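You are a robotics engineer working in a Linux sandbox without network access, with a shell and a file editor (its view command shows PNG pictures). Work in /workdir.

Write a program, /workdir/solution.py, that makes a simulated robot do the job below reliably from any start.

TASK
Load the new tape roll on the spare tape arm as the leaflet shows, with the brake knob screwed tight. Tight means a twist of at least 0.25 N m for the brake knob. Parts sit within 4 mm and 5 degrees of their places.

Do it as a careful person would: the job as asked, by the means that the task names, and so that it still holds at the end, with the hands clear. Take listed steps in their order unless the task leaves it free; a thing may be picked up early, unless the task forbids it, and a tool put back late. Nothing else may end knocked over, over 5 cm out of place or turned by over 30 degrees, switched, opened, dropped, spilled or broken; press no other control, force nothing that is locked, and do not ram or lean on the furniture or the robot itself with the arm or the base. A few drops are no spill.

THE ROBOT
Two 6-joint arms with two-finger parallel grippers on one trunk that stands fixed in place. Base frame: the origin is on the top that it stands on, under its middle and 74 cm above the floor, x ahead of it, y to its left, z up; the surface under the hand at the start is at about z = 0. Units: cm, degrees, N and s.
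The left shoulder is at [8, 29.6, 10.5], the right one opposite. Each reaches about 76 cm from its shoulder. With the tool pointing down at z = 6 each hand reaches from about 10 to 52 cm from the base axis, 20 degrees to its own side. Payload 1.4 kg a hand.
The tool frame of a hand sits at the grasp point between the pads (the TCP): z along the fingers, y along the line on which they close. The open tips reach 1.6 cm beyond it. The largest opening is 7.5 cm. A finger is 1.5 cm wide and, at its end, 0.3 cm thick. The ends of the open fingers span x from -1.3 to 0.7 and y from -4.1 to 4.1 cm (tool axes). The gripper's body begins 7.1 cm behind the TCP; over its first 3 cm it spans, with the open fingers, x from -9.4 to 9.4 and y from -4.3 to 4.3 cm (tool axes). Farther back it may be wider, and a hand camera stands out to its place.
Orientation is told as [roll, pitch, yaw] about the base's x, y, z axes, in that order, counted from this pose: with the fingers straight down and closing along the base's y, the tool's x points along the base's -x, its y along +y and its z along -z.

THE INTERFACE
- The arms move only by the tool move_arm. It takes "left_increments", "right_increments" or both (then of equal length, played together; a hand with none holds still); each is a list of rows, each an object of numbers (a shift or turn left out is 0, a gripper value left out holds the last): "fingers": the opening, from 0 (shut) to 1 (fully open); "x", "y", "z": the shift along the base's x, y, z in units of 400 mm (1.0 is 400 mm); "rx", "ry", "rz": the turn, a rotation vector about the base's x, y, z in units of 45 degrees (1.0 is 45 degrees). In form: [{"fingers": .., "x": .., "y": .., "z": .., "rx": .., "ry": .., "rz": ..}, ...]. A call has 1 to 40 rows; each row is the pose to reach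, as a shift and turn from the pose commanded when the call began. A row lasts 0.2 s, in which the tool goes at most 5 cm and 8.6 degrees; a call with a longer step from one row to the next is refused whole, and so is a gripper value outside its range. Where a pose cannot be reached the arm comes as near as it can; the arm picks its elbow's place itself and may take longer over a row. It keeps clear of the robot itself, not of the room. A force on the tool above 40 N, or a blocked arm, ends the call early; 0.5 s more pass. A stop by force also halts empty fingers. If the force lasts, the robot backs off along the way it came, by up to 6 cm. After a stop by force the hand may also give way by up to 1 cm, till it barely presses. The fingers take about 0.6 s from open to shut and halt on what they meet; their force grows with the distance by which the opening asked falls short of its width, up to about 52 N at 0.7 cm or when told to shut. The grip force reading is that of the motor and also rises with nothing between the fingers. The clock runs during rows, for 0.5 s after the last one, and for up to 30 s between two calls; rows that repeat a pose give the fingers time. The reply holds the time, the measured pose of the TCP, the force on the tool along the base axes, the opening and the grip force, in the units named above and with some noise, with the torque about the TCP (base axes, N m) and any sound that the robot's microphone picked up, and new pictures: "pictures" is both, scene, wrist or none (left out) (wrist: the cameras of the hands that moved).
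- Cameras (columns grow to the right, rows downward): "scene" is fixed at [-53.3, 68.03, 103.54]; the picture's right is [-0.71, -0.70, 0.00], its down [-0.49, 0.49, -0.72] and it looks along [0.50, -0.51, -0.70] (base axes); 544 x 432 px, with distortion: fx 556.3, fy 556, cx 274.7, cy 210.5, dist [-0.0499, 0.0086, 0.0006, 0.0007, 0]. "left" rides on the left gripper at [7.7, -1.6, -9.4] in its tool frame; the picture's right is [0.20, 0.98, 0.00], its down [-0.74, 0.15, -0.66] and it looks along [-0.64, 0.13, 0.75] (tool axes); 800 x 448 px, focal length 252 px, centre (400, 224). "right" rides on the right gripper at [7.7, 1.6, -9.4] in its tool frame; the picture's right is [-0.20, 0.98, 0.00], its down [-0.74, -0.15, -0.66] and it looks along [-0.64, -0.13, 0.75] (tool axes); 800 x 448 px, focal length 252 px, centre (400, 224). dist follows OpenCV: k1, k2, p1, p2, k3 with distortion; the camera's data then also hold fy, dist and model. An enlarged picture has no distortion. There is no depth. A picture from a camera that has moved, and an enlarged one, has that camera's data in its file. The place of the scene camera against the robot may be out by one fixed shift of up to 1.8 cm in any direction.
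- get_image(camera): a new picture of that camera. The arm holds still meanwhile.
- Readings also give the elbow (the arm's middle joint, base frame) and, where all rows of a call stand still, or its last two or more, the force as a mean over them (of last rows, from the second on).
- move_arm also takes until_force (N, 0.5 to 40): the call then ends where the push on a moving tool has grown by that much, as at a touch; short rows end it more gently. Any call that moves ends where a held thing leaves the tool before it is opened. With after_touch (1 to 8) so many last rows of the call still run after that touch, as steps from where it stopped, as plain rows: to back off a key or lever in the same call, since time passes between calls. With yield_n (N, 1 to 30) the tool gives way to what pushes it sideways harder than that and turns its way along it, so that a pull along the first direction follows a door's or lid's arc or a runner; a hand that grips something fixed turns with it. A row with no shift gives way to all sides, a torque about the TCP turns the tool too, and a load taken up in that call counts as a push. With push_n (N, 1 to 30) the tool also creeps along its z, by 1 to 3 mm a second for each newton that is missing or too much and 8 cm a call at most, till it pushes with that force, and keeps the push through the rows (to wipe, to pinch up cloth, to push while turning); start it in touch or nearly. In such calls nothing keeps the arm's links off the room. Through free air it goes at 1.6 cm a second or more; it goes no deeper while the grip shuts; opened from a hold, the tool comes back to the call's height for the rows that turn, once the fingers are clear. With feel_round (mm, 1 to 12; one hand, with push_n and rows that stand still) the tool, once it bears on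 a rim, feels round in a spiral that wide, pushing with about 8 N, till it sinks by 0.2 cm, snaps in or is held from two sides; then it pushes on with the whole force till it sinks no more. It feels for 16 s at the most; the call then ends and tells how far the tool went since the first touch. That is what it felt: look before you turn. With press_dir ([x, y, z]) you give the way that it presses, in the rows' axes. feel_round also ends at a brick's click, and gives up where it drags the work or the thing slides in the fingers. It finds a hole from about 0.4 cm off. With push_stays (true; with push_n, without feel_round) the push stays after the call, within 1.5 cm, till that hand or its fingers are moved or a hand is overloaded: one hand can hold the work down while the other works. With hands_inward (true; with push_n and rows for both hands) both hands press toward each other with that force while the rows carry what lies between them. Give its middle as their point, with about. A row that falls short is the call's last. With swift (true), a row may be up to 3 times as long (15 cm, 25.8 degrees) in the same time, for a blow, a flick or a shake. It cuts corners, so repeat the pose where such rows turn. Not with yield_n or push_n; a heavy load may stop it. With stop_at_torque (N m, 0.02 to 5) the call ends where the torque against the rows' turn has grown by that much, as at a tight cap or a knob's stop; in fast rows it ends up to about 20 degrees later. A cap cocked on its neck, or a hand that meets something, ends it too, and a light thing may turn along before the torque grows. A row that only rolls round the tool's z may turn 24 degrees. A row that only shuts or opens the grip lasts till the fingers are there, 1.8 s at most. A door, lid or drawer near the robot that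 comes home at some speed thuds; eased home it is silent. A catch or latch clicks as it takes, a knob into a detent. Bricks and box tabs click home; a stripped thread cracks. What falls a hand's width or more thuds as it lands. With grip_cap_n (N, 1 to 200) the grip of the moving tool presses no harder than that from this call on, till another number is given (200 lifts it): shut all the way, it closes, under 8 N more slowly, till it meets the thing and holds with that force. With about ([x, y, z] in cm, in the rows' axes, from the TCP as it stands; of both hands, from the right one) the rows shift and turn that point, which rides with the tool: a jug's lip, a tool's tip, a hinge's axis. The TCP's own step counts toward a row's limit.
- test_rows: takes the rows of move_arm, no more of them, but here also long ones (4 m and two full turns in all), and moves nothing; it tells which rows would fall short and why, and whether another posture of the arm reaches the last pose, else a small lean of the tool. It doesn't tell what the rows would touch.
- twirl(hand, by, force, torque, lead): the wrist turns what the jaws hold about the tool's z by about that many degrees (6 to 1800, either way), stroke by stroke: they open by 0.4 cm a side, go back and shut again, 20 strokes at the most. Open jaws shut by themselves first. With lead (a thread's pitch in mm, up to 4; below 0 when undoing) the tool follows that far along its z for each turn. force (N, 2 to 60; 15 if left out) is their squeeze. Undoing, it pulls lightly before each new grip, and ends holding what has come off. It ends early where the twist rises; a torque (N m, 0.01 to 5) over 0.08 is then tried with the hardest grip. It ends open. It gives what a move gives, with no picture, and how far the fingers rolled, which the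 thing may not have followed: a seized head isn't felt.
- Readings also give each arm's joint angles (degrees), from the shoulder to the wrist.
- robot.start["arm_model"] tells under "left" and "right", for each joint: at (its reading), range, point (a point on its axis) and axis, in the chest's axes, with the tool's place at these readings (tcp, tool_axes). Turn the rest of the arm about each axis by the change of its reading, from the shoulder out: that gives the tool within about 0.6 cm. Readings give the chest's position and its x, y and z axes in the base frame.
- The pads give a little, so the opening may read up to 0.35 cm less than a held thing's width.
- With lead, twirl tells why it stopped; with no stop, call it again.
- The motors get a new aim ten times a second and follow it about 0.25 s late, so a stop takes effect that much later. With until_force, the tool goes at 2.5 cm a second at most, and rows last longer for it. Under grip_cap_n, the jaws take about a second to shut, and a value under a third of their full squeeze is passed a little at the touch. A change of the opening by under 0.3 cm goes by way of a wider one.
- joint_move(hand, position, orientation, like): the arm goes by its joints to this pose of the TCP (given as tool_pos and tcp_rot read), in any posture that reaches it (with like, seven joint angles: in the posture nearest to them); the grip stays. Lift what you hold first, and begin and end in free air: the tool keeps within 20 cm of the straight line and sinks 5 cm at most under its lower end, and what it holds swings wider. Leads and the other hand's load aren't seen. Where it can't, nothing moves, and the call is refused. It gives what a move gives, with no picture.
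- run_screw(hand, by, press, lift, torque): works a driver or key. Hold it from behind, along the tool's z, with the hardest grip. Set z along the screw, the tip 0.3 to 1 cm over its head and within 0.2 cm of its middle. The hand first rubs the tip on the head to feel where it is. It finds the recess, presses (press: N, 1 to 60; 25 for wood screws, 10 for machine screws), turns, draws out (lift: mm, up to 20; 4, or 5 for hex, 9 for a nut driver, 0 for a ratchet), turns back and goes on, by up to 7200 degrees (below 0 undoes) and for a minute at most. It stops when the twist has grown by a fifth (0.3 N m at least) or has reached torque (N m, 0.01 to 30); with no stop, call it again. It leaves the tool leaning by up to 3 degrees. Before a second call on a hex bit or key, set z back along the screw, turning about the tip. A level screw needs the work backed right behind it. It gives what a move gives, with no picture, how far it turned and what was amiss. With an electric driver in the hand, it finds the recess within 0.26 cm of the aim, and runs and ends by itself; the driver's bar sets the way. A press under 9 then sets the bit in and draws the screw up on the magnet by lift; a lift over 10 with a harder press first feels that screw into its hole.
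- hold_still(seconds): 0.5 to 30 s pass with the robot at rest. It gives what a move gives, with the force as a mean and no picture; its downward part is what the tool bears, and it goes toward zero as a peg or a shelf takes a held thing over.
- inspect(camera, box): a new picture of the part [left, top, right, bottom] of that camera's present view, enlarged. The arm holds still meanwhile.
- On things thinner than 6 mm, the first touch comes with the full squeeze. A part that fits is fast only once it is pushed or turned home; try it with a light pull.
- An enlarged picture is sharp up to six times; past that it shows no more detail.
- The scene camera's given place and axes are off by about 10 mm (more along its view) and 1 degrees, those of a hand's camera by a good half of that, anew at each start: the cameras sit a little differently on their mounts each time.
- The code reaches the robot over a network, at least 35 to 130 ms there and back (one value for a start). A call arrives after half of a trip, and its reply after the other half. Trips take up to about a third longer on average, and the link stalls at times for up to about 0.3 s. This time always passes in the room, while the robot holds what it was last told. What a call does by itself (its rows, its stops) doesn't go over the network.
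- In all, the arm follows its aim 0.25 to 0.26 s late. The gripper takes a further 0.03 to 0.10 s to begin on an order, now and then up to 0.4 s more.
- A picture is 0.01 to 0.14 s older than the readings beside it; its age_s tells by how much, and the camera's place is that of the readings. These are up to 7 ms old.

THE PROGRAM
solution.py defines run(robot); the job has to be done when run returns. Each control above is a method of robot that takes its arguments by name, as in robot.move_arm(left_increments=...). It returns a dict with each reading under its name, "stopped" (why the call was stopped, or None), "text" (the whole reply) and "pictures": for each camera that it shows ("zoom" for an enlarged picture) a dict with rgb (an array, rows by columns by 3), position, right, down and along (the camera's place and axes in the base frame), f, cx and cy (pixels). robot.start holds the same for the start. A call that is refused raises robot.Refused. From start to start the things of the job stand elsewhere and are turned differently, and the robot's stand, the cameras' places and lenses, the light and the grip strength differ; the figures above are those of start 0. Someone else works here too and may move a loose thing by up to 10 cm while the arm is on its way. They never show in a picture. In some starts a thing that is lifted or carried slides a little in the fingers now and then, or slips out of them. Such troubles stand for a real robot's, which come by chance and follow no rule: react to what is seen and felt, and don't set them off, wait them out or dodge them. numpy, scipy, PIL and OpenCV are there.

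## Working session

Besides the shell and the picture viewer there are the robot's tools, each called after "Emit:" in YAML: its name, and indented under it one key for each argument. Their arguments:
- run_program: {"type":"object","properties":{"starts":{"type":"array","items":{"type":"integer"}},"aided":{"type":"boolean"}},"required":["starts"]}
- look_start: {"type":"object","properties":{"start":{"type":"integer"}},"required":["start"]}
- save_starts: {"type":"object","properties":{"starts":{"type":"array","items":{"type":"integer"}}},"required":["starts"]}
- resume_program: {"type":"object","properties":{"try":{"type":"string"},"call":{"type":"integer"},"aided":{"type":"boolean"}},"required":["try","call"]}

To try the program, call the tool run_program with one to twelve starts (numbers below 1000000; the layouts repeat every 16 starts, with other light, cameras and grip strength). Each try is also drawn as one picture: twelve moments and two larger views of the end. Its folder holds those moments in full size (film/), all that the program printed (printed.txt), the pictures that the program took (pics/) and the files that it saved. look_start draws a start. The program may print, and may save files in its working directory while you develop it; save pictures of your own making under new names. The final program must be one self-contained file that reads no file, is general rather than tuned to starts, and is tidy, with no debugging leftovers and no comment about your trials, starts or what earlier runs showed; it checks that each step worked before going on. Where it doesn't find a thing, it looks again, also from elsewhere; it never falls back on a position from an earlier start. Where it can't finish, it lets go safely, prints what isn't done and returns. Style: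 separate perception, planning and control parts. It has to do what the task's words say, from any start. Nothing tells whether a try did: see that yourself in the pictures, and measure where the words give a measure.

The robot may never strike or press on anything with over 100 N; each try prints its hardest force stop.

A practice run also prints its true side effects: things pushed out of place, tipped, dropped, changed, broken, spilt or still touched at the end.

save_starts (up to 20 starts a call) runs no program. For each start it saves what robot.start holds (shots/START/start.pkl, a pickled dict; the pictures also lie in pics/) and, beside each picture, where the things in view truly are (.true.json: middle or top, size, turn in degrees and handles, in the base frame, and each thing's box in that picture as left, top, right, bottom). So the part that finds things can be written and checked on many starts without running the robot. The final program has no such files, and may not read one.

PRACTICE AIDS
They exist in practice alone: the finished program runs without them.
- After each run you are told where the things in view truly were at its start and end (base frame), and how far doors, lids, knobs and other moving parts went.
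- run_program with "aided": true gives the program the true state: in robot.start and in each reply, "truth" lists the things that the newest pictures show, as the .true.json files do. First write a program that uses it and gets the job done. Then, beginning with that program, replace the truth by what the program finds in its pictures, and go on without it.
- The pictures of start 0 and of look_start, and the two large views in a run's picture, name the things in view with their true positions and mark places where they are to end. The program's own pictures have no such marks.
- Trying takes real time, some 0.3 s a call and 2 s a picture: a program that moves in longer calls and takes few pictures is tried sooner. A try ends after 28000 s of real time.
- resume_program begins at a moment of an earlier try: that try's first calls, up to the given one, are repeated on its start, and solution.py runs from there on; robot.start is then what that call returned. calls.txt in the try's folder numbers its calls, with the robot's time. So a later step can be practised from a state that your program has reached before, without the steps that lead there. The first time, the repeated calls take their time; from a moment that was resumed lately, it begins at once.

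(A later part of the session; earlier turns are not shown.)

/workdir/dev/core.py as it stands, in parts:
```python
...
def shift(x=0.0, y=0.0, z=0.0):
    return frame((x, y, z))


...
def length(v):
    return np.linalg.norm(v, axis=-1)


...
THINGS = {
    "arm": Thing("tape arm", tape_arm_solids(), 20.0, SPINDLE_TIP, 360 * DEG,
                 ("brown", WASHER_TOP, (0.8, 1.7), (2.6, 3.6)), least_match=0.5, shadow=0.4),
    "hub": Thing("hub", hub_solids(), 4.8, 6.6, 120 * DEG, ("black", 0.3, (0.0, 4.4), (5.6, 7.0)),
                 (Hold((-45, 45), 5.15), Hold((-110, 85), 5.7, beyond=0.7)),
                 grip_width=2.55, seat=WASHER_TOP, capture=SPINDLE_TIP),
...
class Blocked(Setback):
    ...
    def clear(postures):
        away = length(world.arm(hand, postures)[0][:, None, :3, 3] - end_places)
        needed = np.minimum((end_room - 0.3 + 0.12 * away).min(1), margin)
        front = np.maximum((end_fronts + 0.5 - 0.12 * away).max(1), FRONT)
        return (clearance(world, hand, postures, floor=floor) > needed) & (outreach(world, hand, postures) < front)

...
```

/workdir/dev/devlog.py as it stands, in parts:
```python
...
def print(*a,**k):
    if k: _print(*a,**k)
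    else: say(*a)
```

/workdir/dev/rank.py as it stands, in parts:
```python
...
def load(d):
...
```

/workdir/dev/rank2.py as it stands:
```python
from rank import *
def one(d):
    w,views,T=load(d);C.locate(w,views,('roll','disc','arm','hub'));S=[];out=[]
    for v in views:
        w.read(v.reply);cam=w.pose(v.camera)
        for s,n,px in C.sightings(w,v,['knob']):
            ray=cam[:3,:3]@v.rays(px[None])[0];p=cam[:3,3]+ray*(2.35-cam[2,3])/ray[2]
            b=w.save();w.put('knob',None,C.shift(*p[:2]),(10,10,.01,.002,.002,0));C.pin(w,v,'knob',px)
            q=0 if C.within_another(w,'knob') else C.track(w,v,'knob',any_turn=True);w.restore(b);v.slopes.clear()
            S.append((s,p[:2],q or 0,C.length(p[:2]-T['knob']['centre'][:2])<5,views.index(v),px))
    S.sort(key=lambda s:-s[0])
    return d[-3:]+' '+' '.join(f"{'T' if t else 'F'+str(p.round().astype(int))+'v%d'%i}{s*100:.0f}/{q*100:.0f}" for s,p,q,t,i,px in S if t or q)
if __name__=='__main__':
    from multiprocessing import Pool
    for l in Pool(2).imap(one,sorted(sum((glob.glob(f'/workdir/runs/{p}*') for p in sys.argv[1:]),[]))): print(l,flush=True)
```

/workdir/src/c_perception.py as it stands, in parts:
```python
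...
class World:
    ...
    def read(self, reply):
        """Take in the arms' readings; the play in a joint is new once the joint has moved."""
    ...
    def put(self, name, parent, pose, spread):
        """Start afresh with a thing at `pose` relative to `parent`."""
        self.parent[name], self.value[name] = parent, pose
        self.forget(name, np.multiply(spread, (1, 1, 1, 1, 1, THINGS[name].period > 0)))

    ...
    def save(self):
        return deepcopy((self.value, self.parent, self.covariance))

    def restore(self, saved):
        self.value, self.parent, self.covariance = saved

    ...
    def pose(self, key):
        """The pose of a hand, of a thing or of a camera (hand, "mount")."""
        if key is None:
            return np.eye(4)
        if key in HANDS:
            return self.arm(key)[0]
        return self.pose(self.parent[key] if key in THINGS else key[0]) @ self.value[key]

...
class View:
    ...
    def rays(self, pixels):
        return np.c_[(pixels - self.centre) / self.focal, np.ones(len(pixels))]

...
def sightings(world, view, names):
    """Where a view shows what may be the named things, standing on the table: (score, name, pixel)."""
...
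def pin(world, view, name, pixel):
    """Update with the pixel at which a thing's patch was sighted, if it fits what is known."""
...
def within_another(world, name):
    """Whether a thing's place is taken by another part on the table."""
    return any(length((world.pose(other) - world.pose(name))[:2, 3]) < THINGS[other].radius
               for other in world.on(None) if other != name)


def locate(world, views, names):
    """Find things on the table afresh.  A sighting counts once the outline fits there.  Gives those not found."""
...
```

```bash
cd /workdir && cat src/f_looking.py src/h_job.py
```

```text
# ======================================================================================
# The job: looking
# ======================================================================================

def extent(world, name, margin=0.6):
    """Points that enclose a thing (of the tape arm: its spindle and what lies round its foot)."""
    thing = THINGS[name]
    if name == "arm":
        local = np.vstack([ring(4.0 + margin, 0, 8), ring(margin, SPINDLE_TIP + margin, 4)])
    else:
        local = np.vstack([ring(thing.radius + margin, z, 12) for z in (-margin, thing.height + margin)])
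    return carry(world.pose(name), local)


def study(rig, hand, names, any_turn=False):
    """Enlarge some things in a hand's camera and refine them; tells for each what `track` found."""
    view = rig.close_view(hand, np.vstack([extent(rig.world, name) for name in names]))
    return [view and track(rig.world, view, name, any_turn) for name in names]


def study_load(rig, arm, observer=None):
    """Measure how a part sits in the fingers, where it may have slid since the last look."""
    world, name = rig.world, arm.load()
    pads = inverse(world.value[name]) @ shift(z=FINGERTIP / 2)
    for allowance in (1, 4):
        world.loosen(name, allowance * SLIDE, pads)
        if any([study(rig, hand, [name], any_turn=allowance > 1)[0] for hand in (arm.hand, observer) if hand]):
            return
    arm.set_fingers(0)
    raise Setback(f"the {THINGS[name].title} does not show in the fingers")


def glance(rig, hand, learn_tint=False):
    """Check what is known against a wide view, and find anew what has been moved on the table."""
    world, view = rig.world, rig.wide_view(hand, learn_tint)
    track(world, view, hand)
    for name, quality in [(name, track(world, view, name)) for name in world.parent]:
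        if quality:
            rig.misses[name] = 0
        elif quality == 0 and name in world.on(None):
            before = world.save()
            if not world.stands(name) or locate(world, [view], [name]):
                world.restore(before)
                rig.misses[name] += 1
    view.slopes.clear()
    return view


def raise_hands(rig):
    """Draw low hands back and up before anything is known of what stands about."""
    low = [arm for arm in rig.arms.values() if arm.pose()[2, 3] < SPINDLE_TIP + 6]
    for arm in low:
        arm.slide(shift(-6, 0, 8) @ arm.aimed_pose() @ nudge(np.r_[0, 0, 0, 0, -15 * DEG, 0]), 2.0)
    for arm in low:
        arm.glide([RAISED], 4.0)


def tour(rig, postures):
    """Take each arm through some postures; yields its hand at each of them."""
    for hand, arm in rig.arms.items():
        for posture in postures:
            arm.travel(posture)
            yield hand
        arm.travel(WATCH)


def survey(rig):
    """Look over the whole table from above, find the things and calibrate both arms on them."""
    world = rig.world
    raise_hands(rig)
    views = [glance(rig, hand, learn_tint=True) for hand in tour(rig, SURVEY)]
    locate(world, views, ("roll", "disc", "arm", "hub", "knob"))
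    calibrate(world, views)
    world.read(rig.reply)


def examine(rig, name, places, postures):
    """Look closely, from many sides, at places where a part may lie."""
    reach = (THINGS[name].size + 2) * np.vstack([np.eye(3), -np.eye(3)])
    close_views = [[rig.close_view(hand, place + reach) for place in places] for hand in tour(rig, postures)]
    for place, views in zip(places, zip(*close_views)):
        if name not in rig.world.parent and any(views):
            locate_fallen(rig.world, [view for view in views if view], name, place)


def search(rig, name):
    """Look for a lost thing all over the table; if it does not show, again from elsewhere."""
    world, views = rig.world, []
    world.lose(name)
    rig.misses[name] = 0
    swerve = np.r_[np.sin(2.4 * rig.searches) * 10 * DEG, np.zeros(5)]      # no two searches look from the same places
    rig.searches += 1
    for postures in (SURVEY + swerve, SURVEY_AGAIN + swerve):
        views += [glance(rig, hand) for hand in tour(rig, postures)]
        if name == "arm":
            locate(world, views, [name])
        elif places := likely_places(world, views, name)[:3]:
            world.read(rig.reply)
            examine(rig, name, places, postures)
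        world.read(rig.reply)
        if name in world.parent:
            return


def watch_spindle(rig, hand, radius, heights, others=None, across=None):
    """Bring a hand's camera to where it sees a stretch of the spindle from the side."""
    points = carry(rig.world.pose("arm"), np.vstack([ring(radius, z, 6) for z in heights]))
    rig.arms[hand].travel(viewpoint(rig.world, hand, points, 22 * DEG, others, across))
    glance(rig, hand)


def study_spindle(rig, hand):
    """Refine a camera against the parts on the spindle and the tape arm; the widest part shows best, so it leads."""
    parts = sorted(rig.world.on("arm"), key=lambda name: -THINGS[name].radius)
    return any(study(rig, hand, [*parts, "arm"]))


def measure_seat(rig, name, hands):
    """Measure a part that was let go on the spindle."""
    world = rig.world
    for allowance in (1, 3):
        world.loosen(name, allowance * ON_SPINDLE)
        if any([study(rig, hand, [name], any_turn=True)[0] for hand in hands]):
            return
    world.lose(name)
    raise Setback(f"the {THINGS[name].title} does not show on the spindle")


def study_stack(rig):
    """Look at the loaded spindle from the side and measure once more the parts that show there."""
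    world = rig.world
    hand = min(HANDS, key=lambda hand: off_axis(world, frame(world.arm(hand)[1][0])))
    watch_spindle(rig, hand, THINGS["disc"].radius, (WASHER_TOP, SPINDLE_TIP))
    study_spindle(rig, hand)
    for name in ORDER[1:]:
        world.loosen(name, ON_SPINDLE / 2)
        study(rig, hand, [name], any_turn=True)


def sits_at(world, name, height):
    """Whether a part is on the spindle, upright, and no higher than `height`."""
    if world.parent.get(name) != "arm":
        return False
    pose = world.value[name]
    return length(pose[:2, 3]) < 0.35 and pose[2, 3] < height + 0.3 and lean(pose) < 3.5 * DEG


# ======================================================================================
# The job: the order of the steps, and what to do after a setback
# ======================================================================================

MOST_STEPS = 60
MOST_REPEATS = 6    # of one and the same setback
MOST_MISSES = 3     # views in a row without a part, after which it is searched for


def back_out(arm):
    """Open empty fingers and draw them back from among the things."""
    world = arm.world
    arm.relax()
    arm.set_fingers(min(max(arm.opening, world.gap[arm.hand] + 1.0), FULL_GAP))
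    by_spindle = "arm" in world.parent and off_axis(world, arm.pose()) < 10
    rise = (SPINDLE_TIP if by_spindle else tallest(world)) + 4 - arm.pose()[2, 3]
    if rise > 0:
        arm.withdraw(arm.pose() @ shift(z=-1.1 * rise))


def put_away(rig, arm):
    """Leave a held part on the nearest free place, as nearly upright as can be."""
    world, name = rig.world, arm.load()
    rise = HOVER - THINGS[name].span(world.pose(name))[0]
    if rise > 0.5 and off_axis(world, world.pose(name)) < THINGS[name].radius + 1:
        arm.withdraw(shift(z=rise) @ arm.aimed_pose())
    stand_back(rig)
    put_down(rig, *plan_set_down(world, name))


def lay_down(rig, arm):
    """The last resort with a held part: straight down until it touches, and let go there."""
    name = arm.load()
    depth = THINGS[name].span(rig.world.pose(name))[0] + 1.5
    with suppress(Stopped):
        arm.slide(shift(z=-depth) @ arm.aimed_pose(), 0.5, until_force=8)
    rig.world.lose(name)
    back_out(arm)


def recover(rig):
    """Get both hands empty and clear."""
    for unload in (put_away, put_away, put_away, lay_down, lay_down):
        try:
            for arm in sorted(rig.arms.values(), key=lambda arm: arm.load() is not None):
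                if arm.load():
                    unload(rig, arm)
                else:
                    back_out(arm)
            stand_back(rig)
            return
        except Setback as setback:
            print(f"While clearing the hands: {setback}.")


class Job:
    """Picks each step from the state that the things are seen to be in."""

    def __init__(self, rig):
        self.rig, self.world = rig, rig.world
        self.failed = []        # grips that did not work out
        self.twist = None       # with which the knob was pulled tight

    def to_mount(self):
        return list(dropwhile(lambda name: sits_at(self.world, name, REST[name]), ORDER))

    def astray(self):
        """The parts that are neither standing on the table nor on the spindle in their turn, highest first."""
        to_mount, world = self.to_mount(), self.world
        astray = [name for name in to_mount if name in world.parent
                  and not world.stands(name) and (name != to_mount[0] or world.parent[name] != "arm")]
        return sorted(astray, key=lambda name: -THINGS[name].middle(world.pose(name))[2])

    @contextmanager
    def holding(self, grip):
        """Take a part.  The grip counts as failed unless that, and what is then done with the part, works out."""
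        if grip.name == "knob" and self.world.parent["knob"] == "arm":
            self.twist = None
            if self.world.value["knob"][2, 3] < THREAD_START + 0.3:
                unscrew(self.rig)
        self.failed.append(grip)
        take(self.rig, grip)
        yield
        self.failed.pop()

    def rescue(self, name):
        """Take a part from wherever it is and leave it on a free place; failing that, a part that crowds it."""
        for part in (name, *crowding(self.world, name)):
            if grip := plan_rescue(self.world, part, self.failed):
                with self.holding(grip):
                    put_away(self.rig, self.rig.arms[grip.hand])
                return
        raise Setback(f"no hand can take the {THINGS[name].title} where it lies")

    def set_aside(self, name):
        """Move a standing part to a free place from which one hand can mount it."""
        plan = plan_relay(self.world, name, self.failed)
        if not plan:
            return self.rescue(name)
        at_table, at_spot, spot = plan
        with self.holding(at_table):
            put_down(self.rig, at_spot, spot)

    def fit(self, name):
        """Bring a part onto the spindle, or at least to where one hand can do that."""
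        plan = plan_transfer(self.world, name, self.failed)
        if not plan:
            return self.set_aside(name)
        at_start, at_spindle = plan
        with self.holding(at_start):
            mount(self.rig, at_spindle)

    def fasten(self):
        self.twist = tighten(self.rig)
        if self.twist is None:
            print("The brake knob did not follow its thread; setting it on anew.")
            self.fit("knob")

    def find_things(self):
        """Look for whatever is not known or no longer shows; gives the things that stay unseen."""
        if not self.world.parent:
            survey(self.rig)
        for name in THINGS:
            if name not in self.world.parent or (name in self.world.on(None) and self.rig.misses[name] >= MOST_MISSES):
                search(self.rig, name)
        return [name for name in THINGS if name not in self.world.parent]

    def step(self):
        """Do what is due next.  True once the whole job has been seen to be done."""
        unseen = self.find_things()
        if "arm" not in unseen and (astray := self.astray()):
            self.rescue(astray[0])
        elif unseen:
            raise Setback(f"the {THINGS[unseen[0]].title} is not to be seen")
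        elif to_mount := self.to_mount():
            if blocking := in_the_way(self.world, to_mount[0]):
                self.set_aside(blocking[0])
            else:
                self.fit(to_mount[0])
        elif self.twist is None:
            self.fasten()
        else:
            study_stack(self.rig)
            return not self.to_mount()
        return False

    def carry_out(self):
        setbacks = Counter()
        for _ in range(MOST_STEPS):
            try:
                done = self.step()
                stand_back(self.rig)
                if done:
                    return
            except Setback as setback:
                print(f"Setback: {setback}.")
                recover(self.rig)
                setbacks[str(setback)] += 1
                if setbacks[str(setback)] > MOST_REPEATS:
                    return

    def report(self):
        undone = [f"the {THINGS[name].title} is not in its place" for name in self.to_mount()]
        if self.twist is None:
            undone.append("the brake knob is not tight")
        if undone:
            return f"Not done: {'; '.join(undone)}."
        return f"Done: all four parts are in their places, and the brake knob took {self.twist:.2f} N m."


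def run(robot):
    job = Job(Rig(robot))
    try:
        job.carry_out()
    except Exception as error:      # whatever it was, the hands must still be emptied safely
        print(f"Giving up after {error!r}.")
        recover(job.rig)
    print(job.report())
```

```bash
cd /workdir && cat src/g_handling.py src/e_control.py
```

```text
# ======================================================================================
# The job: handling
# ======================================================================================

TIGHT = 0.5         # N m beyond the joints' friction: twice what the task asks
THREAD_TURNS = (THREAD_START - THINGS["knob"].seat) / THREAD_PITCH


def stand_back(rig):
    """Take the empty hands out of the way: the higher one first, unless the other one blocks it."""
    arms = sorted((arm for arm in rig.arms.values() if not arm.load()), key=lambda arm: -arm.pose()[2, 3])
    for arm in arms:
        arm.opening = FULL_GAP
        with suppress(Blocked):
            arm.travel(WATCH)
    for arm in arms:
        arm.travel(WATCH)


def reach_for(rig, grip):
    """Bring the open fingers round a part, guided by close looks."""
    world, arm, name = rig.world, rig.arms[grip.hand], grip.name
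    expected = world.pose(name)

    def look(any_turn):
        if world.parent[name] is None:
            world.loosen(name, 0.3 * (ON_TABLE if world.stands(name) else ANY_WAY))
        if not study(rig, grip.hand, [name], any_turn)[0]:
            world.lose(name)
            raise Setback(f"the {THINGS[name].title} is not where it was")

    arm.opening = grip.opening()
    arm.travel_to(grip.approach(world, expected), expected)
    arm.settle()
    before = {other: world.pose(other)[:3, 3] for other in world.parent}
    glance(rig, grip.hand)
    look(any_turn=True)
    if any(length(world.pose(other)[:3, 3] - place) > 1.5 for other, place in before.items()):
        raise Setback("something has been moved")
    arm.slide(grip.approach(world, world.pose(name)))
    arm.slide(grip.pose(world.pose(name)) @ shift(z=-0.4), until_force=18)
    arm.settle(1.0)
    look(any_turn=False)
    arm.slide(shift(z=-0.2) @ grip.pose(world.pose(name)))


def close_on(rig, grip):
    arm = rig.arms[grip.hand]
    arm.set_fingers(0)
    if not arm.grips(grip.name):
        rig.world.lose(grip.name)
        raise Setback(f"the fingers missed the {THINGS[grip.name].title}")


def take(rig, grip):
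    """Pick a part up and lift it clear."""
    world, arm, name = rig.world, rig.arms[grip.hand], grip.name
    reach_for(rig, grip)
    close_on(rig, grip)
    place = world.pose(name)
    world.hand_over(name, grip.hand, np.r_[[0.25] * 3, 3 * DEG, 3 * DEG, 4 * DEG])
    for pose in grip.way_out(world, place):
        arm.slide(pose)
    arm.settle()
    study_load(rig, arm)


def wiggle(rig, grip, place, radius):
    """Take the held part twice round `place`, on a circle that widens and closes again, while the joints dither."""
    arm, angles = rig.arms[grip.hand], np.linspace(0, 4 * np.pi, 24)
    offsets = radius * np.sin(angles / 4)[:, None] * np.c_[np.cos(angles), np.sin(angles)]
    postures = arm.postures([carrying_pose(rig.world, grip, shift(*offset) @ place) for offset in offsets])
    arm.play(postures + dither(1.2 * np.minimum(np.linspace(4, 0, len(angles)), 1)))


def lower(rig, grip, place, slack):
    """Lower the held part until it stops, wiggling it past whatever it catches on.

    True if it stopped within `slack` above `place`.
    """
    world, arm = rig.world, rig.arms[grip.hand]

    def height():
        return (world.pose(grip.name) - place)[2, 3]

    aim, wiggles = height(), 0
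    while True:
        before, aim = height(), aim - 0.7
        arm.slide(carrying_pose(world, grip, shift(z=aim) @ place), 0.4)
        if height() < -1.0:
            return False
        if before - height() > 0.25 or height() - aim < 0.8:
            continue
        if height() > slack:
            study_load(rig, arm)
        if height() < slack or wiggles == 2:
            return height() < slack
        wiggles += 1
        wiggle(rig, grip, shift(z=height() - 0.4) @ place, 0.2 * wiggles)
        aim = height()


def let_go(rig, grip, parent):
    """Open the fingers without dragging the part, and draw them out."""
    world, arm, name = rig.world, rig.arms[grip.hand], grip.name
    arm.relax()
    world.hand_over(name, parent, np.r_[0.1, 0.1, 0.1, DEG, DEG, 4 * DEG])
    arm.set_fingers(THINGS[name].grip_width + (0.8 if grip.hold().offset else 2.0))
    arm.withdraw(grip.approach(world, world.pose(name)))


def put_down(rig, grip, spot):
    """Set the held part down on the table at the pose `spot`.  If that leans, it has to be looked for afterwards."""
    world, arm, name = rig.world, rig.arms[grip.hand], grip.name
    arm.travel_to(carrying_pose(world, grip, shift(z=tallest(world) + 3) @ spot), spot)
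    arm.settle()
    glance(rig, grip.hand)
    study_load(rig, arm)
    if clearance(world, grip.hand, arm.postures([carrying_pose(world, grip, spot)]), floor=None)[0] < 0.5:
        raise Setback("the place on the table is no longer free")
    arm.slide(carrying_pose(world, grip, shift(z=1.0) @ spot))
    if not lower(rig, grip, spot, 0.8):
        raise Setback(f"the {THINGS[name].title} did not come down on the table")
    let_go(rig, grip, None)
    if lean(spot) > 10 * DEG:
        world.lose(name)
        return
    x, y, _ = world.pose(name)[:3, 3]
    world.put(name, None, shift(x, y) @ spin(heading(world.pose(name))), 0.4 * ON_TABLE)
    if not study(rig, grip.hand, [name], any_turn=True)[0]:
        world.lose(name)
        raise Setback(f"the {THINGS[name].title} does not stand where it was put")


def line_up(rig, grip, height):
    """Hold the part over the spindle until both cameras agree that it is lined up."""
    world, arm, observer = rig.world, rig.arms[grip.hand], other_hand(grip.hand)
    for _ in range(4):
        arm.slide(carrying_pose(world, grip, aim_on_spindle(world, grip, height)))
        arm.settle(1.2)
        sighted = [study_spindle(rig, hand) for hand in (grip.hand, observer)]
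        study_load(rig, arm, observer)
        miss = inverse(aim_on_spindle(world, grip, height)) @ world.pose(grip.name)
        if any(sighted) and length(miss[:2, 3]) < THINGS[grip.name].aim and lean(miss) < 1.2 * DEG:
            return


def mount(rig, grip):
    """Lower the held part onto the spindle, let go and see how it sits.  The knob is started on its thread."""
    world, arm, observer = rig.world, rig.arms[grip.hand], other_hand(grip.hand)
    name, thing, rest = grip.name, THINGS[grip.name], REST[grip.name]
    arm.travel_to(carrying_pose(world, grip, on_spindle(world, HOVER)), world.pose("arm"))
    arm.settle()
    last_grip = replace(grip, azimuth=grip.azimuth - START_STEPS * STEP) if name == "knob" else grip
    way = arm.postures([carrying_pose(world, held, on_spindle(world, height))
                        for held, height in product((grip, last_grip), (HOVER, rest))])
    watch_spindle(rig, observer, min(thing.radius, 5), (thing.seat, HOVER + 0.7 * thing.height), way,
                  (world.pose("arm") - world.pose((grip.hand, "mount")))[:3, 3])
    study_load(rig, arm, observer)
    for _ in range(4):
        line_up(rig, grip, thing.capture + 0.6)
        if lower(rig, grip, aim_on_spindle(world, grip, rest), min(0.35 * (thing.capture - rest), 0.9)):
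            break
        arm.slide(carrying_pose(world, grip, on_spindle(world, thing.capture + 1.2)), 0.5)
    else:
        raise Setback(f"the {thing.title} does not go onto the spindle")
    if name == "knob":
        arm.glide(arm.postures([carrying_pose(world, replace(grip, azimuth=azimuth), on_spindle(world, rest - 0.7))
                                for azimuth in np.linspace(grip.azimuth, last_grip.azimuth, 5)]), 2.0)
    let_go(rig, last_grip, "arm")
    measure_seat(rig, name, (observer, grip.hand))
    if not sits_at(world, name, rest):
        raise Setback(f"the {thing.title} does not sit right")
    world.hold_to(name, shift(z=rest), (0.1, 0.1, 0.1 if name == "knob" else 0.05, 0.5 * DEG, 0.5 * DEG))


class Screwing:
    """Turns the knob stroke by stroke, with the hand swinging round the spindle."""

    def __init__(self, rig):
        self.rig, self.world = rig, rig.world
        self.grip, self.reach = plan_strokes(rig.world)
        self.arm = rig.arms[self.grip.hand]
        self.idle_twists = []

    def pose(self, turn, press=0.0):
        grip = replace(self.grip, azimuth=self.grip.azimuth + turn)
        return grip.pose(on_spindle(self.world, self.world.value["knob"][2, 3] - press))

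    def position(self):
        """How far the hand has truly swung from the middle of its arc."""
        return heading(self.arm.pose() @ inverse(self.pose(0)))

    def swing(self, turn, press=0.0, pace=4.0, **options):
        now = heading(self.arm.aimed_pose() @ inverse(self.pose(0)))
        arc = [self.pose(angle, press) for angle in np.linspace(now, turn, 13)[1:]]
        self.arm.glide(self.arm.postures(arc), pace, **options)

    def twist(self):
        """The torque with which the knob resists being turned clockwise, joint friction included."""
        reply, hand = self.rig.reply, self.grip.hand
        lever = (self.arm.pose() - self.world.pose("arm"))[:3, 3] / 100
        return reply[hand + "_wrist_torque"][2] + np.cross(lever, reply[hand + "_wrist_force"])[2]

    def regrip(self, turn):
        self.arm.set_fingers(THINGS["knob"].grip_width + 1.6)
        self.swing(turn)
        close_on(self.rig, self.grip)

    def stroke(self, sense, press):
        """One stroke, clockwise if `sense` is 1.  True if the knob resisted before its end."""
        self.regrip(sense * self.reach)
        start, resisted = self.position(), False
        try:
            self.swing(-sense * self.reach, press, 2.5, **({"stop_at_torque": 0.3} if sense > 0 else {}))
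            self.idle_twists += [self.twist()] * (sense > 0)
        except Stopped:
            resisted = True
        turn = self.position() - start
        self.world.turn("knob", turn)
        self.world.value["knob"] = shift(z=turn / (2 * np.pi) * THREAD_PITCH) @ self.world.value["knob"]
        return resisted

    def measure(self):
        """The knob's height as the camera sees it, with the fingers open in the middle of their arc."""
        self.arm.set_fingers(self.grip.opening())
        self.swing(0.0)
        self.arm.settle(1.0)
        study_spindle(self.rig, self.grip.hand)
        self.world.loosen("knob", (0.02, 0.02, 0.3, 0.5 * DEG, 0.5 * DEG, 0))
        if not study(self.rig, self.grip.hand, ["knob"], any_turn=True)[0]:
            raise Setback("the brake knob does not show between the fingers")
        return self.world.value["knob"][2, 3]

    def run_down(self):
        """Screw the knob down until it resists.  False if it does not follow the thread."""
        strokes = int(np.ceil(2 * np.pi / self.reach))      # for two turns
        height = self.world.value["knob"][2, 3]
        for _ in range(int(THREAD_TURNS)):
            press = 0.6 if height > THREAD_START - 0.12 else 0.15
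            if any(self.stroke(1, press) for _ in range(strokes)):
                return True
            height = self.measure()
        return False

    def pull_tight(self):
        """Go on in small steps until the measured twist is high enough; returns it."""
        friction = max(np.median(self.idle_twists), 0) if self.idle_twists else 0.2
        twists = []
        for _ in range(3):
            self.regrip(self.reach / 2)
            for turn in np.arange(self.reach / 2, -self.reach, -4 * DEG)[1:]:
                self.arm.play(self.arm.postures([self.pose(turn)] * 2))
                twists.append(self.twist() - friction)
                if min(twists[-3:]) > TIGHT and len(twists) >= 3:
                    self.arm.relax()
                    return min(twists[-3:])
            self.arm.relax()
        raise Setback("the brake knob does not get tight")

    def undo(self):
        """Screw the knob back up until it is loose."""
        turns = max(THREAD_START - self.world.value["knob"][2, 3], 0) / THREAD_PITCH
        for _ in range(int((turns + 1) * np.pi / self.reach)):
            self.stroke(-1, 0.0)

    def begin(self):
        stand_back(self.rig)
        reach_for(self.rig, self.grip)

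    def end(self):
        self.arm.set_fingers(self.grip.opening())
        self.swing(0.0)
        self.arm.withdraw(self.grip.approach(self.world, self.world.pose("knob")))
        stand_back(self.rig)


def tighten(rig):
    """Screw the knob down on the disc and tighten it; returns the measured twist, or None if it stops too high."""
    screwing = Screwing(rig)
    screwing.begin()
    seated = screwing.run_down() and screwing.measure() < THINGS["knob"].seat + 0.3
    twist = screwing.pull_tight() if seated else None
    screwing.end()
    return twist


def unscrew(rig):
    screwing = Screwing(rig)
    screwing.begin()
    screwing.undo()
    screwing.end()


# ======================================================================================
# Control: moving the arms and taking pictures
# ======================================================================================

DITHER = np.radians([0.6, 1.0, -1.0, 1.0, 0.8, 0.7])
STIFFNESS = np.array([8000, 8000, 8000, 1200, 1200, 1200])      # of the joints, in N cm per radian


def dither(strengths):
    """Joint offsets, one a row, that go to and fro and so keep the joints from sticking."""
    return (strengths * (-1) ** np.arange(len(strengths)))[:, None] * DITHER


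class Stopped(Setback):
    """The robot ended a move early."""


class Arm:
    """Drives one arm through postures (as its motors read them) and keeps track of its command."""

    def __init__(self, rig, hand):
        self.rig, self.world, self.hand = rig, rig.world, hand
        self.chain = self.world.chain[hand]
        self.aim = self.world.q[hand].copy()    # the posture it is told to have
        self.sag = np.zeros(6)                  # what a load adds to that
        self.opening = FULL_GAP

    def load(self):
        return next(iter(self.world.on(self.hand)), None)

    def pose(self):
        """Where the tool truly is."""
        return self.world.pose(self.hand)

    def resting(self):
        """The posture it would come to if its joints had no friction."""
        return self.aim + self.sag

    def aimed_pose(self):
        return self.world.arm(self.hand, self.resting())[0]

    def droop(self, postures):
        """By how much the weight of the load should bend the joints."""
        name = self.load()
        if not name:
            return 0.0
        tool, points, axes = self.chain.forward(postures)
        levers = THINGS[name].middle(tool @ self.world.value[name])[..., None, :] - points
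        return -THINGS[name].weight * np.cross(axes, levers)[..., 2] / STIFFNESS

    def postures(self, poses):
        q, margin = self.world.posture(self.hand, np.asarray(poses), self.resting())
        if np.min(margin) < 0:
            raise Setback(f"the {self.hand} arm cannot reach there")
        return q

    def play(self, postures, **options):
        """One row for each posture."""
        for first in range(0, len(postures), 40):
            goals = np.asarray(postures[first:first + 40])
            aims = goals - self.sag - self.droop(goals) + self.droop(self.resting())
            start, poses = self.chain.forward(self.aim)[0], self.chain.forward(aims)[0]
            steps = np.c_[(poses - start)[:, :3, 3] / 40, turn_of(poses[:, :3, :3] @ start[:3, :3].T) / (45 * DEG)]
            rows = [dict(zip(("x", "y", "z", "rx", "ry", "rz"), step), fingers=self.opening / FULL_GAP)
                    for step in steps.tolist()]
            reply = self.rig.call("move_arm", **{self.hand + "_increments": rows}, **options)
            cut_short = reply["stopped"] or "out of reach" in reply["text"]
            self.aim, self.sag = self.world.q[self.hand].copy() if cut_short else aims[-1], goals[-1] - aims[-1]
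            self.rig.check_loads()
            if cut_short:
                raise Stopped(f"the {self.hand} arm stopped: {reply['stopped'] or 'out of reach'}")

    def glide(self, postures, pace=3.5, **options):
        """Through the postures by joint moves, at `pace` cm a row at most, easing in and out."""
        corners = [self.resting(), *postures]
        dense = np.vstack([corners[0], *(np.linspace(a, b, 31)[1:] for a, b in zip(corners, corners[1:]))])
        poses = self.chain.forward(dense)[0]
        swing = length(turn_of(poses[1:, :3, :3] @ np.swapaxes(poses[:-1, :3, :3], 1, 2)))
        way = np.maximum(length(np.diff(poses[:, :3, 3], axis=0)), swing / (1.9 * DEG))
        rows = np.r_[0, np.cumsum(way / pace + 1e-9)]
        speed = np.minimum(np.arange(1, int(rows[-1]) + 4), 3.0)
        progress = np.cumsum(np.minimum(speed, speed[::-1]) if len(speed) > 5 else np.ones(len(speed)))
        self.play(np.array([np.interp(progress / progress[-1] * rows[-1], rows, column) for column in dense.T]).T,
                  **options)

    def travel(self, goal):
        if np.abs(goal - self.resting()).max() > 3 * DEG:
            self.glide(find_way(self.world, self.hand, goal), 2.5 if self.load() else 4.0)

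    def travel_to(self, pose, place):
        q, margin = posture_for(self.world, self.hand, pose, place)
        if margin < 0:
            raise Setback(f"the {self.hand} arm cannot reach there")
        self.glide(find_way(self.world, self.hand, q), 2.5 if self.load() else 4.0)

    def slide(self, pose, pace=1.0, **options):
        """Take the tool straight to a true pose."""
        self.glide(self.postures(between(self.aimed_pose(), pose, 6)), pace, **options)

    def withdraw(self, pose):
        """Take the tool straight toward a true pose, as far as the arm reaches."""
        q, margin = self.world.posture(self.hand, between(self.aimed_pose(), pose, 12), self.resting())
        reachable = q[np.minimum.accumulate(margin) > 0]
        if len(reachable):
            self.glide(reachable, 1.0)

    def settle(self, strength=1.6):
        """Shake the friction out of the joints with a fading dither, and learn where the arm rests."""
        self.play(self.resting() + dither(np.r_[np.linspace(strength, 0, 9), 0]))
        if self.load():
            self.sag = self.world.q[self.hand] - self.aim
        else:
            self.aim, self.sag = self.world.q[self.hand].copy(), np.zeros(6)

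    def relax(self):
        """Aim at where the arm is, so that it neither bears nor presses."""
        self.sag = np.zeros(6)
        self.glide([self.world.q[self.hand]])

    def set_fingers(self, opening):
        self.opening = opening
        self.play([self.resting()] * 5)

    def grips(self, name):
        return abs(self.world.gap[self.hand] - THINGS[name].grip_width) < 0.6


class Rig:
    """The robot, with every reply passed on to the filter."""

    def __init__(self, robot):
        self.robot, self.reply = robot, robot.start
        self.world = World(robot.start)
        self.arms = {hand: Arm(self, hand) for hand in HANDS}
        self.tints = {hand: [] for hand in HANDS}
        self.misses = Counter()     # how many views in a row did not show a loose part where it should be
        self.searches = 0

    def call(self, control, **arguments):
        try:
            self.reply = getattr(self.robot, control)(**arguments)
        except self.robot.Refused as refusal:
            raise Setback(f"{control} was refused: {refusal}") from refusal
        self.world.read(self.reply)
        return self.reply

    def check_loads(self):
        for arm in self.arms.values():
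            name = arm.load()
            if name and self.world.gap[arm.hand] < THINGS[name].grip_width - 1.2:
                self.world.lose(name)
                arm.aim, arm.sag = self.world.q[arm.hand].copy(), np.zeros(6)
                raise Setback(f"the {THINGS[name].title} slipped out of the fingers")

    def tint(self, hand):
        return np.median(self.tints[hand], axis=0) if self.tints[hand] else 1.0

    def wide_view(self, hand, learn_tint=False):
        picture = self.robot.get_image(camera=hand)["pictures"][hand]
        tint = table_tint(self.world, View(hand, picture, self.reply)) if learn_tint else None
        if tint is not None:
            self.tints[hand].append(tint)
        return View(hand, picture, self.reply, self.tint(hand))

    def close_view(self, hand, points):
        """An enlarged picture of some points; None if the camera does not face them."""
        whole = View(hand, self.robot.start["pictures"][hand], self.reply)
        seen = carry(inverse(self.world.pose(whole.camera)), points)
        pixels = whole.project(seen[seen[:, 2] > 3])
        if not whole.inside(pixels).any():
            return None
        low, high = np.clip([pixels.min(0), pixels.max(0)], 0, whole.size)
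        half = whole.size / 2 * np.clip(((high - low + 12) / whole.size).max(), 1 / 6, 1)
        middle = np.clip((low + high) / 2, half, whole.size - half)
        reply = self.robot.inspect(camera=hand, box=np.r_[middle - half, middle + half].round().astype(int).tolist())
        return View(hand, reply["pictures"]["zoom"], self.reply, self.tint(hand))
```

```bash
cd /workdir && cat dev/rank.py; cd dev && time OMP_NUM_THREADS=1 python rank2.py 036 037 038 039
```

```text
import sys,glob,pickle,numpy as np,cv2
sys.path.insert(0,'/workdir/dev')
import core as C
from replay import stream,dec
np.set_printoptions(precision=2,suppress=True,linewidth=200)
def load(d):
    L=list(stream(d+'/log.pkl'));st=dec(L[0][2]);w=C.World(st);views=[];tints={h:[] for h in C.HANDS};last=st;T={}
    for n,k,r in L[:31]:
        for t in r.get('truth') or []: T.setdefault(t['name'].split()[-1],t)
        if n=='get_image':
            h=k['camera'];p=dec(r)['pictures'][h];t=C.table_tint(w,C.View(h,p,last))
            if t is not None: tints[h].append(t)
            v=C.View(h,p,last,np.median(tints[h],0) if tints[h] else 1.);C.track(w,v,h);v.slopes.clear();views.append(v)
        elif n=='move_arm': last=r;w.read(r)
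    return w,views,T
if __name__=='__main__':
  for d in sorted(sum((glob.glob(f'/workdir/runs/{p}*') for p in sys.argv[1:]),[])):
    w,views,T=load(d);S=[]
    fin=list(stream(d+'/views.pkl'))[-1]['value']
    for v in views:
        w.read(v.reply);cam=w.pose(v.camera)
        for s,n,px in C.sightings(w,v,C.THINGS):
            ray=cam[:3,:3]@v.rays(px[None])[0];p=cam[:3,3]+ray*(C.THINGS[n].patch[1]-cam[2,3])/ray[2]
            ref=T[n]['centre'][:2] if n in T and n!='arm' else fin[n][:2,3]
            S.append((s,n,p[:2],C.length(p[:2]-ref)<7))
    S.sort(key=lambda s:-s[0]);out=[]
    for n in ('arm','hub','roll','disc','knob'):
        own=[s for s in S if s[1]==n];t=[i for i,s in enumerate(own) if s[3]];f=[s for s in own if not s[3]]
        out.append(f"{n} {t[:3]} {own[t[0]][0]:.2f}"+(f" f{f[0][0]:.2f}{f[0][2].round().astype(int)}" if f else '') if t else f'{n} NONE')
    print(d[-8:],' | '.join(out),flush=True)
204 T60/88
300 T65/77 T50/81
301 T66/80 T57/81 T56/80 T52/89 T50/86 T44/81
302 T64/74 T61/76 T58/82 T58/82 T53/84
303 T66/80 T65/84 T61/86 T58/77 T45/83
304 T76/78 T70/79 T68/69 T57/83 T51/84
305 T68/88 T60/86 T60/86 T55/84 T46/79
306 T79/78 T62/85 T61/83
307 T64/87 T53/85 T45/83
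308 T83/86 T71/79 T57/82 T55/80 T49/85
309 T82/75 T54/75 T47/86
310 T48/82 T46/75
311 T52/82 T48/82 T47/82 T45/86
312 T71/82 T66/83 T63/85 T58/80 T58/90 T52/79
313 T83/88 T70/88 T52/77 T50/85 T42/82
314 T67/83 T63/86 T62/85 T60/81 T53/84 T47/89
315 T54/93 T53/90 T51/81 T51/85 T49/85 T47/85
316 T59/88
317 T66/85 T64/88 T54/87 T54/85 T51/82
318 T69/81 T62/80 T55/85 T50/79 F[58 24]v848/59 T43/87
319 T61/84 T58/82 T46/79 T45/79 T43/80 T42/74
320 T67/88 T65/83 T46/80 T43/85
321 T52/87 T50/81 T45/80
322 T50/79
323 T71/80 T55/80 T53/76
324 T58/79 T54/78 T53/82 T47/79
325 T66/77 T58/75 T42/86
326 T65/88 T63/78 T48/83 T42/82
327 T66/83 T51/77 T49/86 T49/82
328 T73/86 T71/83 T70/81 T61/89 T50/84 T44/79
329 T80/90 T59/81 T58/81 T51/77 T48/88
330 T68/83 T50/87 T47/86 T47/83 T45/81
331 T62/86 T57/83 T54/79 T46/86 T42/93 T40/81
332 T73/81 T49/82 T49/81
333 T77/89 T70/89 T66/84 T61/86 T47/82
334 F[57 24]v843/61 T40/87
335 T71/86 T61/79 T59/81 T59/85 T53/79
336 T65/90 T45/83
337 T52/84 T46/88 T45/84 T43/83
338 T78/81 T66/87 T53/87
339 T53/85 T48/84 T47/82 T42/88
340 T61/80 T50/74 T49/65 T48/85 T47/82 T43/78
341 T60/79 T51/84 T48/84
342 T66/78 T63/86 T46/81
343 T60/81 T56/83 T45/80 T43/79 T42/76
344 T69/83 T63/83 T61/89 T52/81 T51/80 T46/75
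345 T65/88 T61/89 T56/84 T54/80 T45/86 T42/82
346 T70/79 T68/86 T64/88 T55/86 T54/82 T49/81
real	2m13.765s
user	4m12.775s
sys	0m10.334s
```

```bash
cd /workdir/dev && cat > rank3.py <<'EOF'
from rank import *
def one(d):
    w,views,T=load(d);C.locate(w,views,('roll','disc','arm','hub','knob'));out=[]
    ref={n:w.pose(n)[:2,3] for n in w.parent}
    w,views,T=load(d)
    log=[];orig=C.track
    def tr(world,view,key,any_turn=False):
        q=orig(world,view,key,any_turn);log.append((key,q));return q
    C.track=tr
    seen=[]
    for v in views:
        w.read(v.reply);seen+=[(*s,v) for s in C.sightings(w,v,C.THINGS)]
    seen.sort(key=lambda s:-s[0])
    for name in ('roll','disc','arm','hub'):
        own=[(s,px,v) for s,n,px,v in seen if n==name];res=[]
        for s,px,v in own[:6]:
            w.read(v.reply);b=w.save();cam=w.pose(v.camera)
            ray=cam[:3,:3]@v.rays(px[None])[0];p=cam[:3,3]+ray*(C.THINGS[name].patch[1]-cam[2,3])/ray[2]
            w.put(name,None,C.shift(*p[:2]),(10,10,.01,.002,.002,0));C.pin(w,v,name,px)
            q=0 if C.within_another(w,name) else orig(w,v,name,any_turn=True);w.restore(b);v.slopes.clear()
            res.append(('T' if C.length(p[:2]-ref[name])<6 else 'F')+f'{(q or 0)*100:.0f}')
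        out.append(name+' '+' '.join(res))
        C.track=orig
        C.locate(w,views,(name,))
    return d[-3:]+' '+' | '.join(out)
if __name__=='__main__':
    from multiprocessing import Pool
    for l in Pool(2).imap(one,sorted(sum((glob.glob(f'/workdir/runs/{p}*') for p in sys.argv[1:]),[]))): print(l,flush=True)
EOF
time OMP_NUM_THREADS=1 python rank3.py 036 038
```

```text
204 roll T69 T93 T84 | disc T92 T95 T91 T91 T88 T0 | arm T70 T72 T79 F0 F0 F0 | hub T99 T96 T97 T98 T98 T95
300 roll T86 T85 T86 | disc T94 T93 T94 T93 T88 T94 | arm T83 T82 T72 F0 F0 T80 | hub T98 T99 T97 T96 T96 T98
301 roll T94 T86 T93 T84 T83 | disc T89 T89 T93 T76 T90 | arm T74 T75 T75 T78 T80 T76 | hub T95 T95 T97 T94 F0 F0
302 roll T72 T85 T86 T83 T83 T80 | disc T91 T97 T97 T90 | arm T70 T80 T78 T66 T79 F0 | hub T93 T93 T93 T93 T93 T93
303 roll T86 T81 T84 T79 | disc T91 T85 T89 T90 | arm T79 T82 T72 T81 T80 F0 | hub T99 T98 T98 T97 T96 F0
304 roll T88 T88 T85 T74 | disc T87 T66 T89 T88 F57 | arm T76 T69 T67 T57 F0 T73 | hub T95 T98 T97 T95 T98 F0
305 roll T87 T87 T85 T90 T81 T85 | disc T91 T96 T93 T93 | arm T81 T73 T80 F54 F0 F0 | hub T97 T97 T99 T94 F0 F0
306 roll T80 T80 T81 T84 T86 T69 | disc T93 T89 T88 T87 T84 T84 | arm T82 T69 T67 T85 T81 F0 | hub T98 T97 T95 T98 T98 T98
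307 roll T81 T87 T75 T71 T76 | disc T88 T91 T88 T76 T85 T89 | arm T68 T70 T69 T71 T64 F0 | hub T96 T97 T98 T96 T97 T96
308 roll T83 T80 T83 T83 | disc T92 T88 T93 T86 T90 | arm T75 T73 T82 T79 T77 T77 | hub T96 T96 T98 T98 T95 T99
309 roll T87 T89 T73 T81 T91 T76 | disc T92 T92 T95 T95 T86 T92 | arm T84 T80 T79 T79 F0 F0 | hub T94 T98 T96 T96 F0 F0
310 roll T90 T80 T89 T90 T85 | disc T92 T94 T91 T81 | arm T82 T78 T85 T86 T76 T81 | hub T94 T99 T97 T96 T96 F0
323 roll T70 T78 F77 T76 T86 | disc T86 T89 T95 T90 T93 T86 | arm T78 T70 T80 T81 T75 T68 | hub T99 T98 T99 T96 T96 F0
324 roll T77 T84 T86 T93 T87 | disc T92 T95 T90 T88 | arm T79 T72 F0 T81 T82 T81 | hub T97 T96 T99 T99 T96 T96
325 roll T78 T84 T86 T74 T89 T88 | disc T93 T92 T95 T96 T89 F0 | arm T84 T75 T83 T79 T80 F0 | hub T95 T92 T95 T97 F0 F0
326 roll T81 T79 T80 T84 T86 | disc T86 T94 T91 T90 | arm T70 F0 T65 T75 T78 T65 | hub T95 T98 T99 T96 T96 F0
327 roll T81 T84 T85 T79 T90 T80 | disc T92 T89 T97 T94 | arm T85 T71 T76 F0 T76 F0 | hub T96 T96 T94 T98 T99 F0
328 roll T84 T84 T85 T0 | disc T91 F90 T92 T84 F98 | arm T78 T87 T81 T76 T75 T76 | hub T98 T99 T97 T96 T98 T97
329 roll T84 T87 T85 T73 | disc T88 T97 T93 T69 F0 | arm T81 T75 T88 T79 T80 T74 | hub T98 T95 T96 T97 F0 F0
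330 roll T89 T83 T81 | disc T95 T92 T92 T85 | arm T75 T80 T77 T73 F0 F0 | hub T98 T96 T98 T99 T99 T99
331 roll T94 T75 T87 T80 | disc T89 T88 T97 | arm T77 T80 T73 T81 F0 F0 | hub T90 T89 T89 T95 T92 F0
332 roll T91 T89 T87 | disc T95 T91 T91 T90 T84 | arm T72 T80 T80 T79 F0 F0 | hub T98 T99 T99 T98 T96 T99
333 roll T89 T77 T89 T77 T78 | disc T91 T92 T90 T99 T77 | arm T78 T77 T75 T76 T74 T74 | hub T96 T95 T98 T96 F0 F0
334 roll T93 T82 T69 T92 T85 T89 | disc T96 T90 T94 T94 | arm T76 T89 T80 T77 T75 F0 | hub T93 T98 T98 T97 F0 F0
real	4m2.648s
user	7m47.525s
sys	0m9.018s
```

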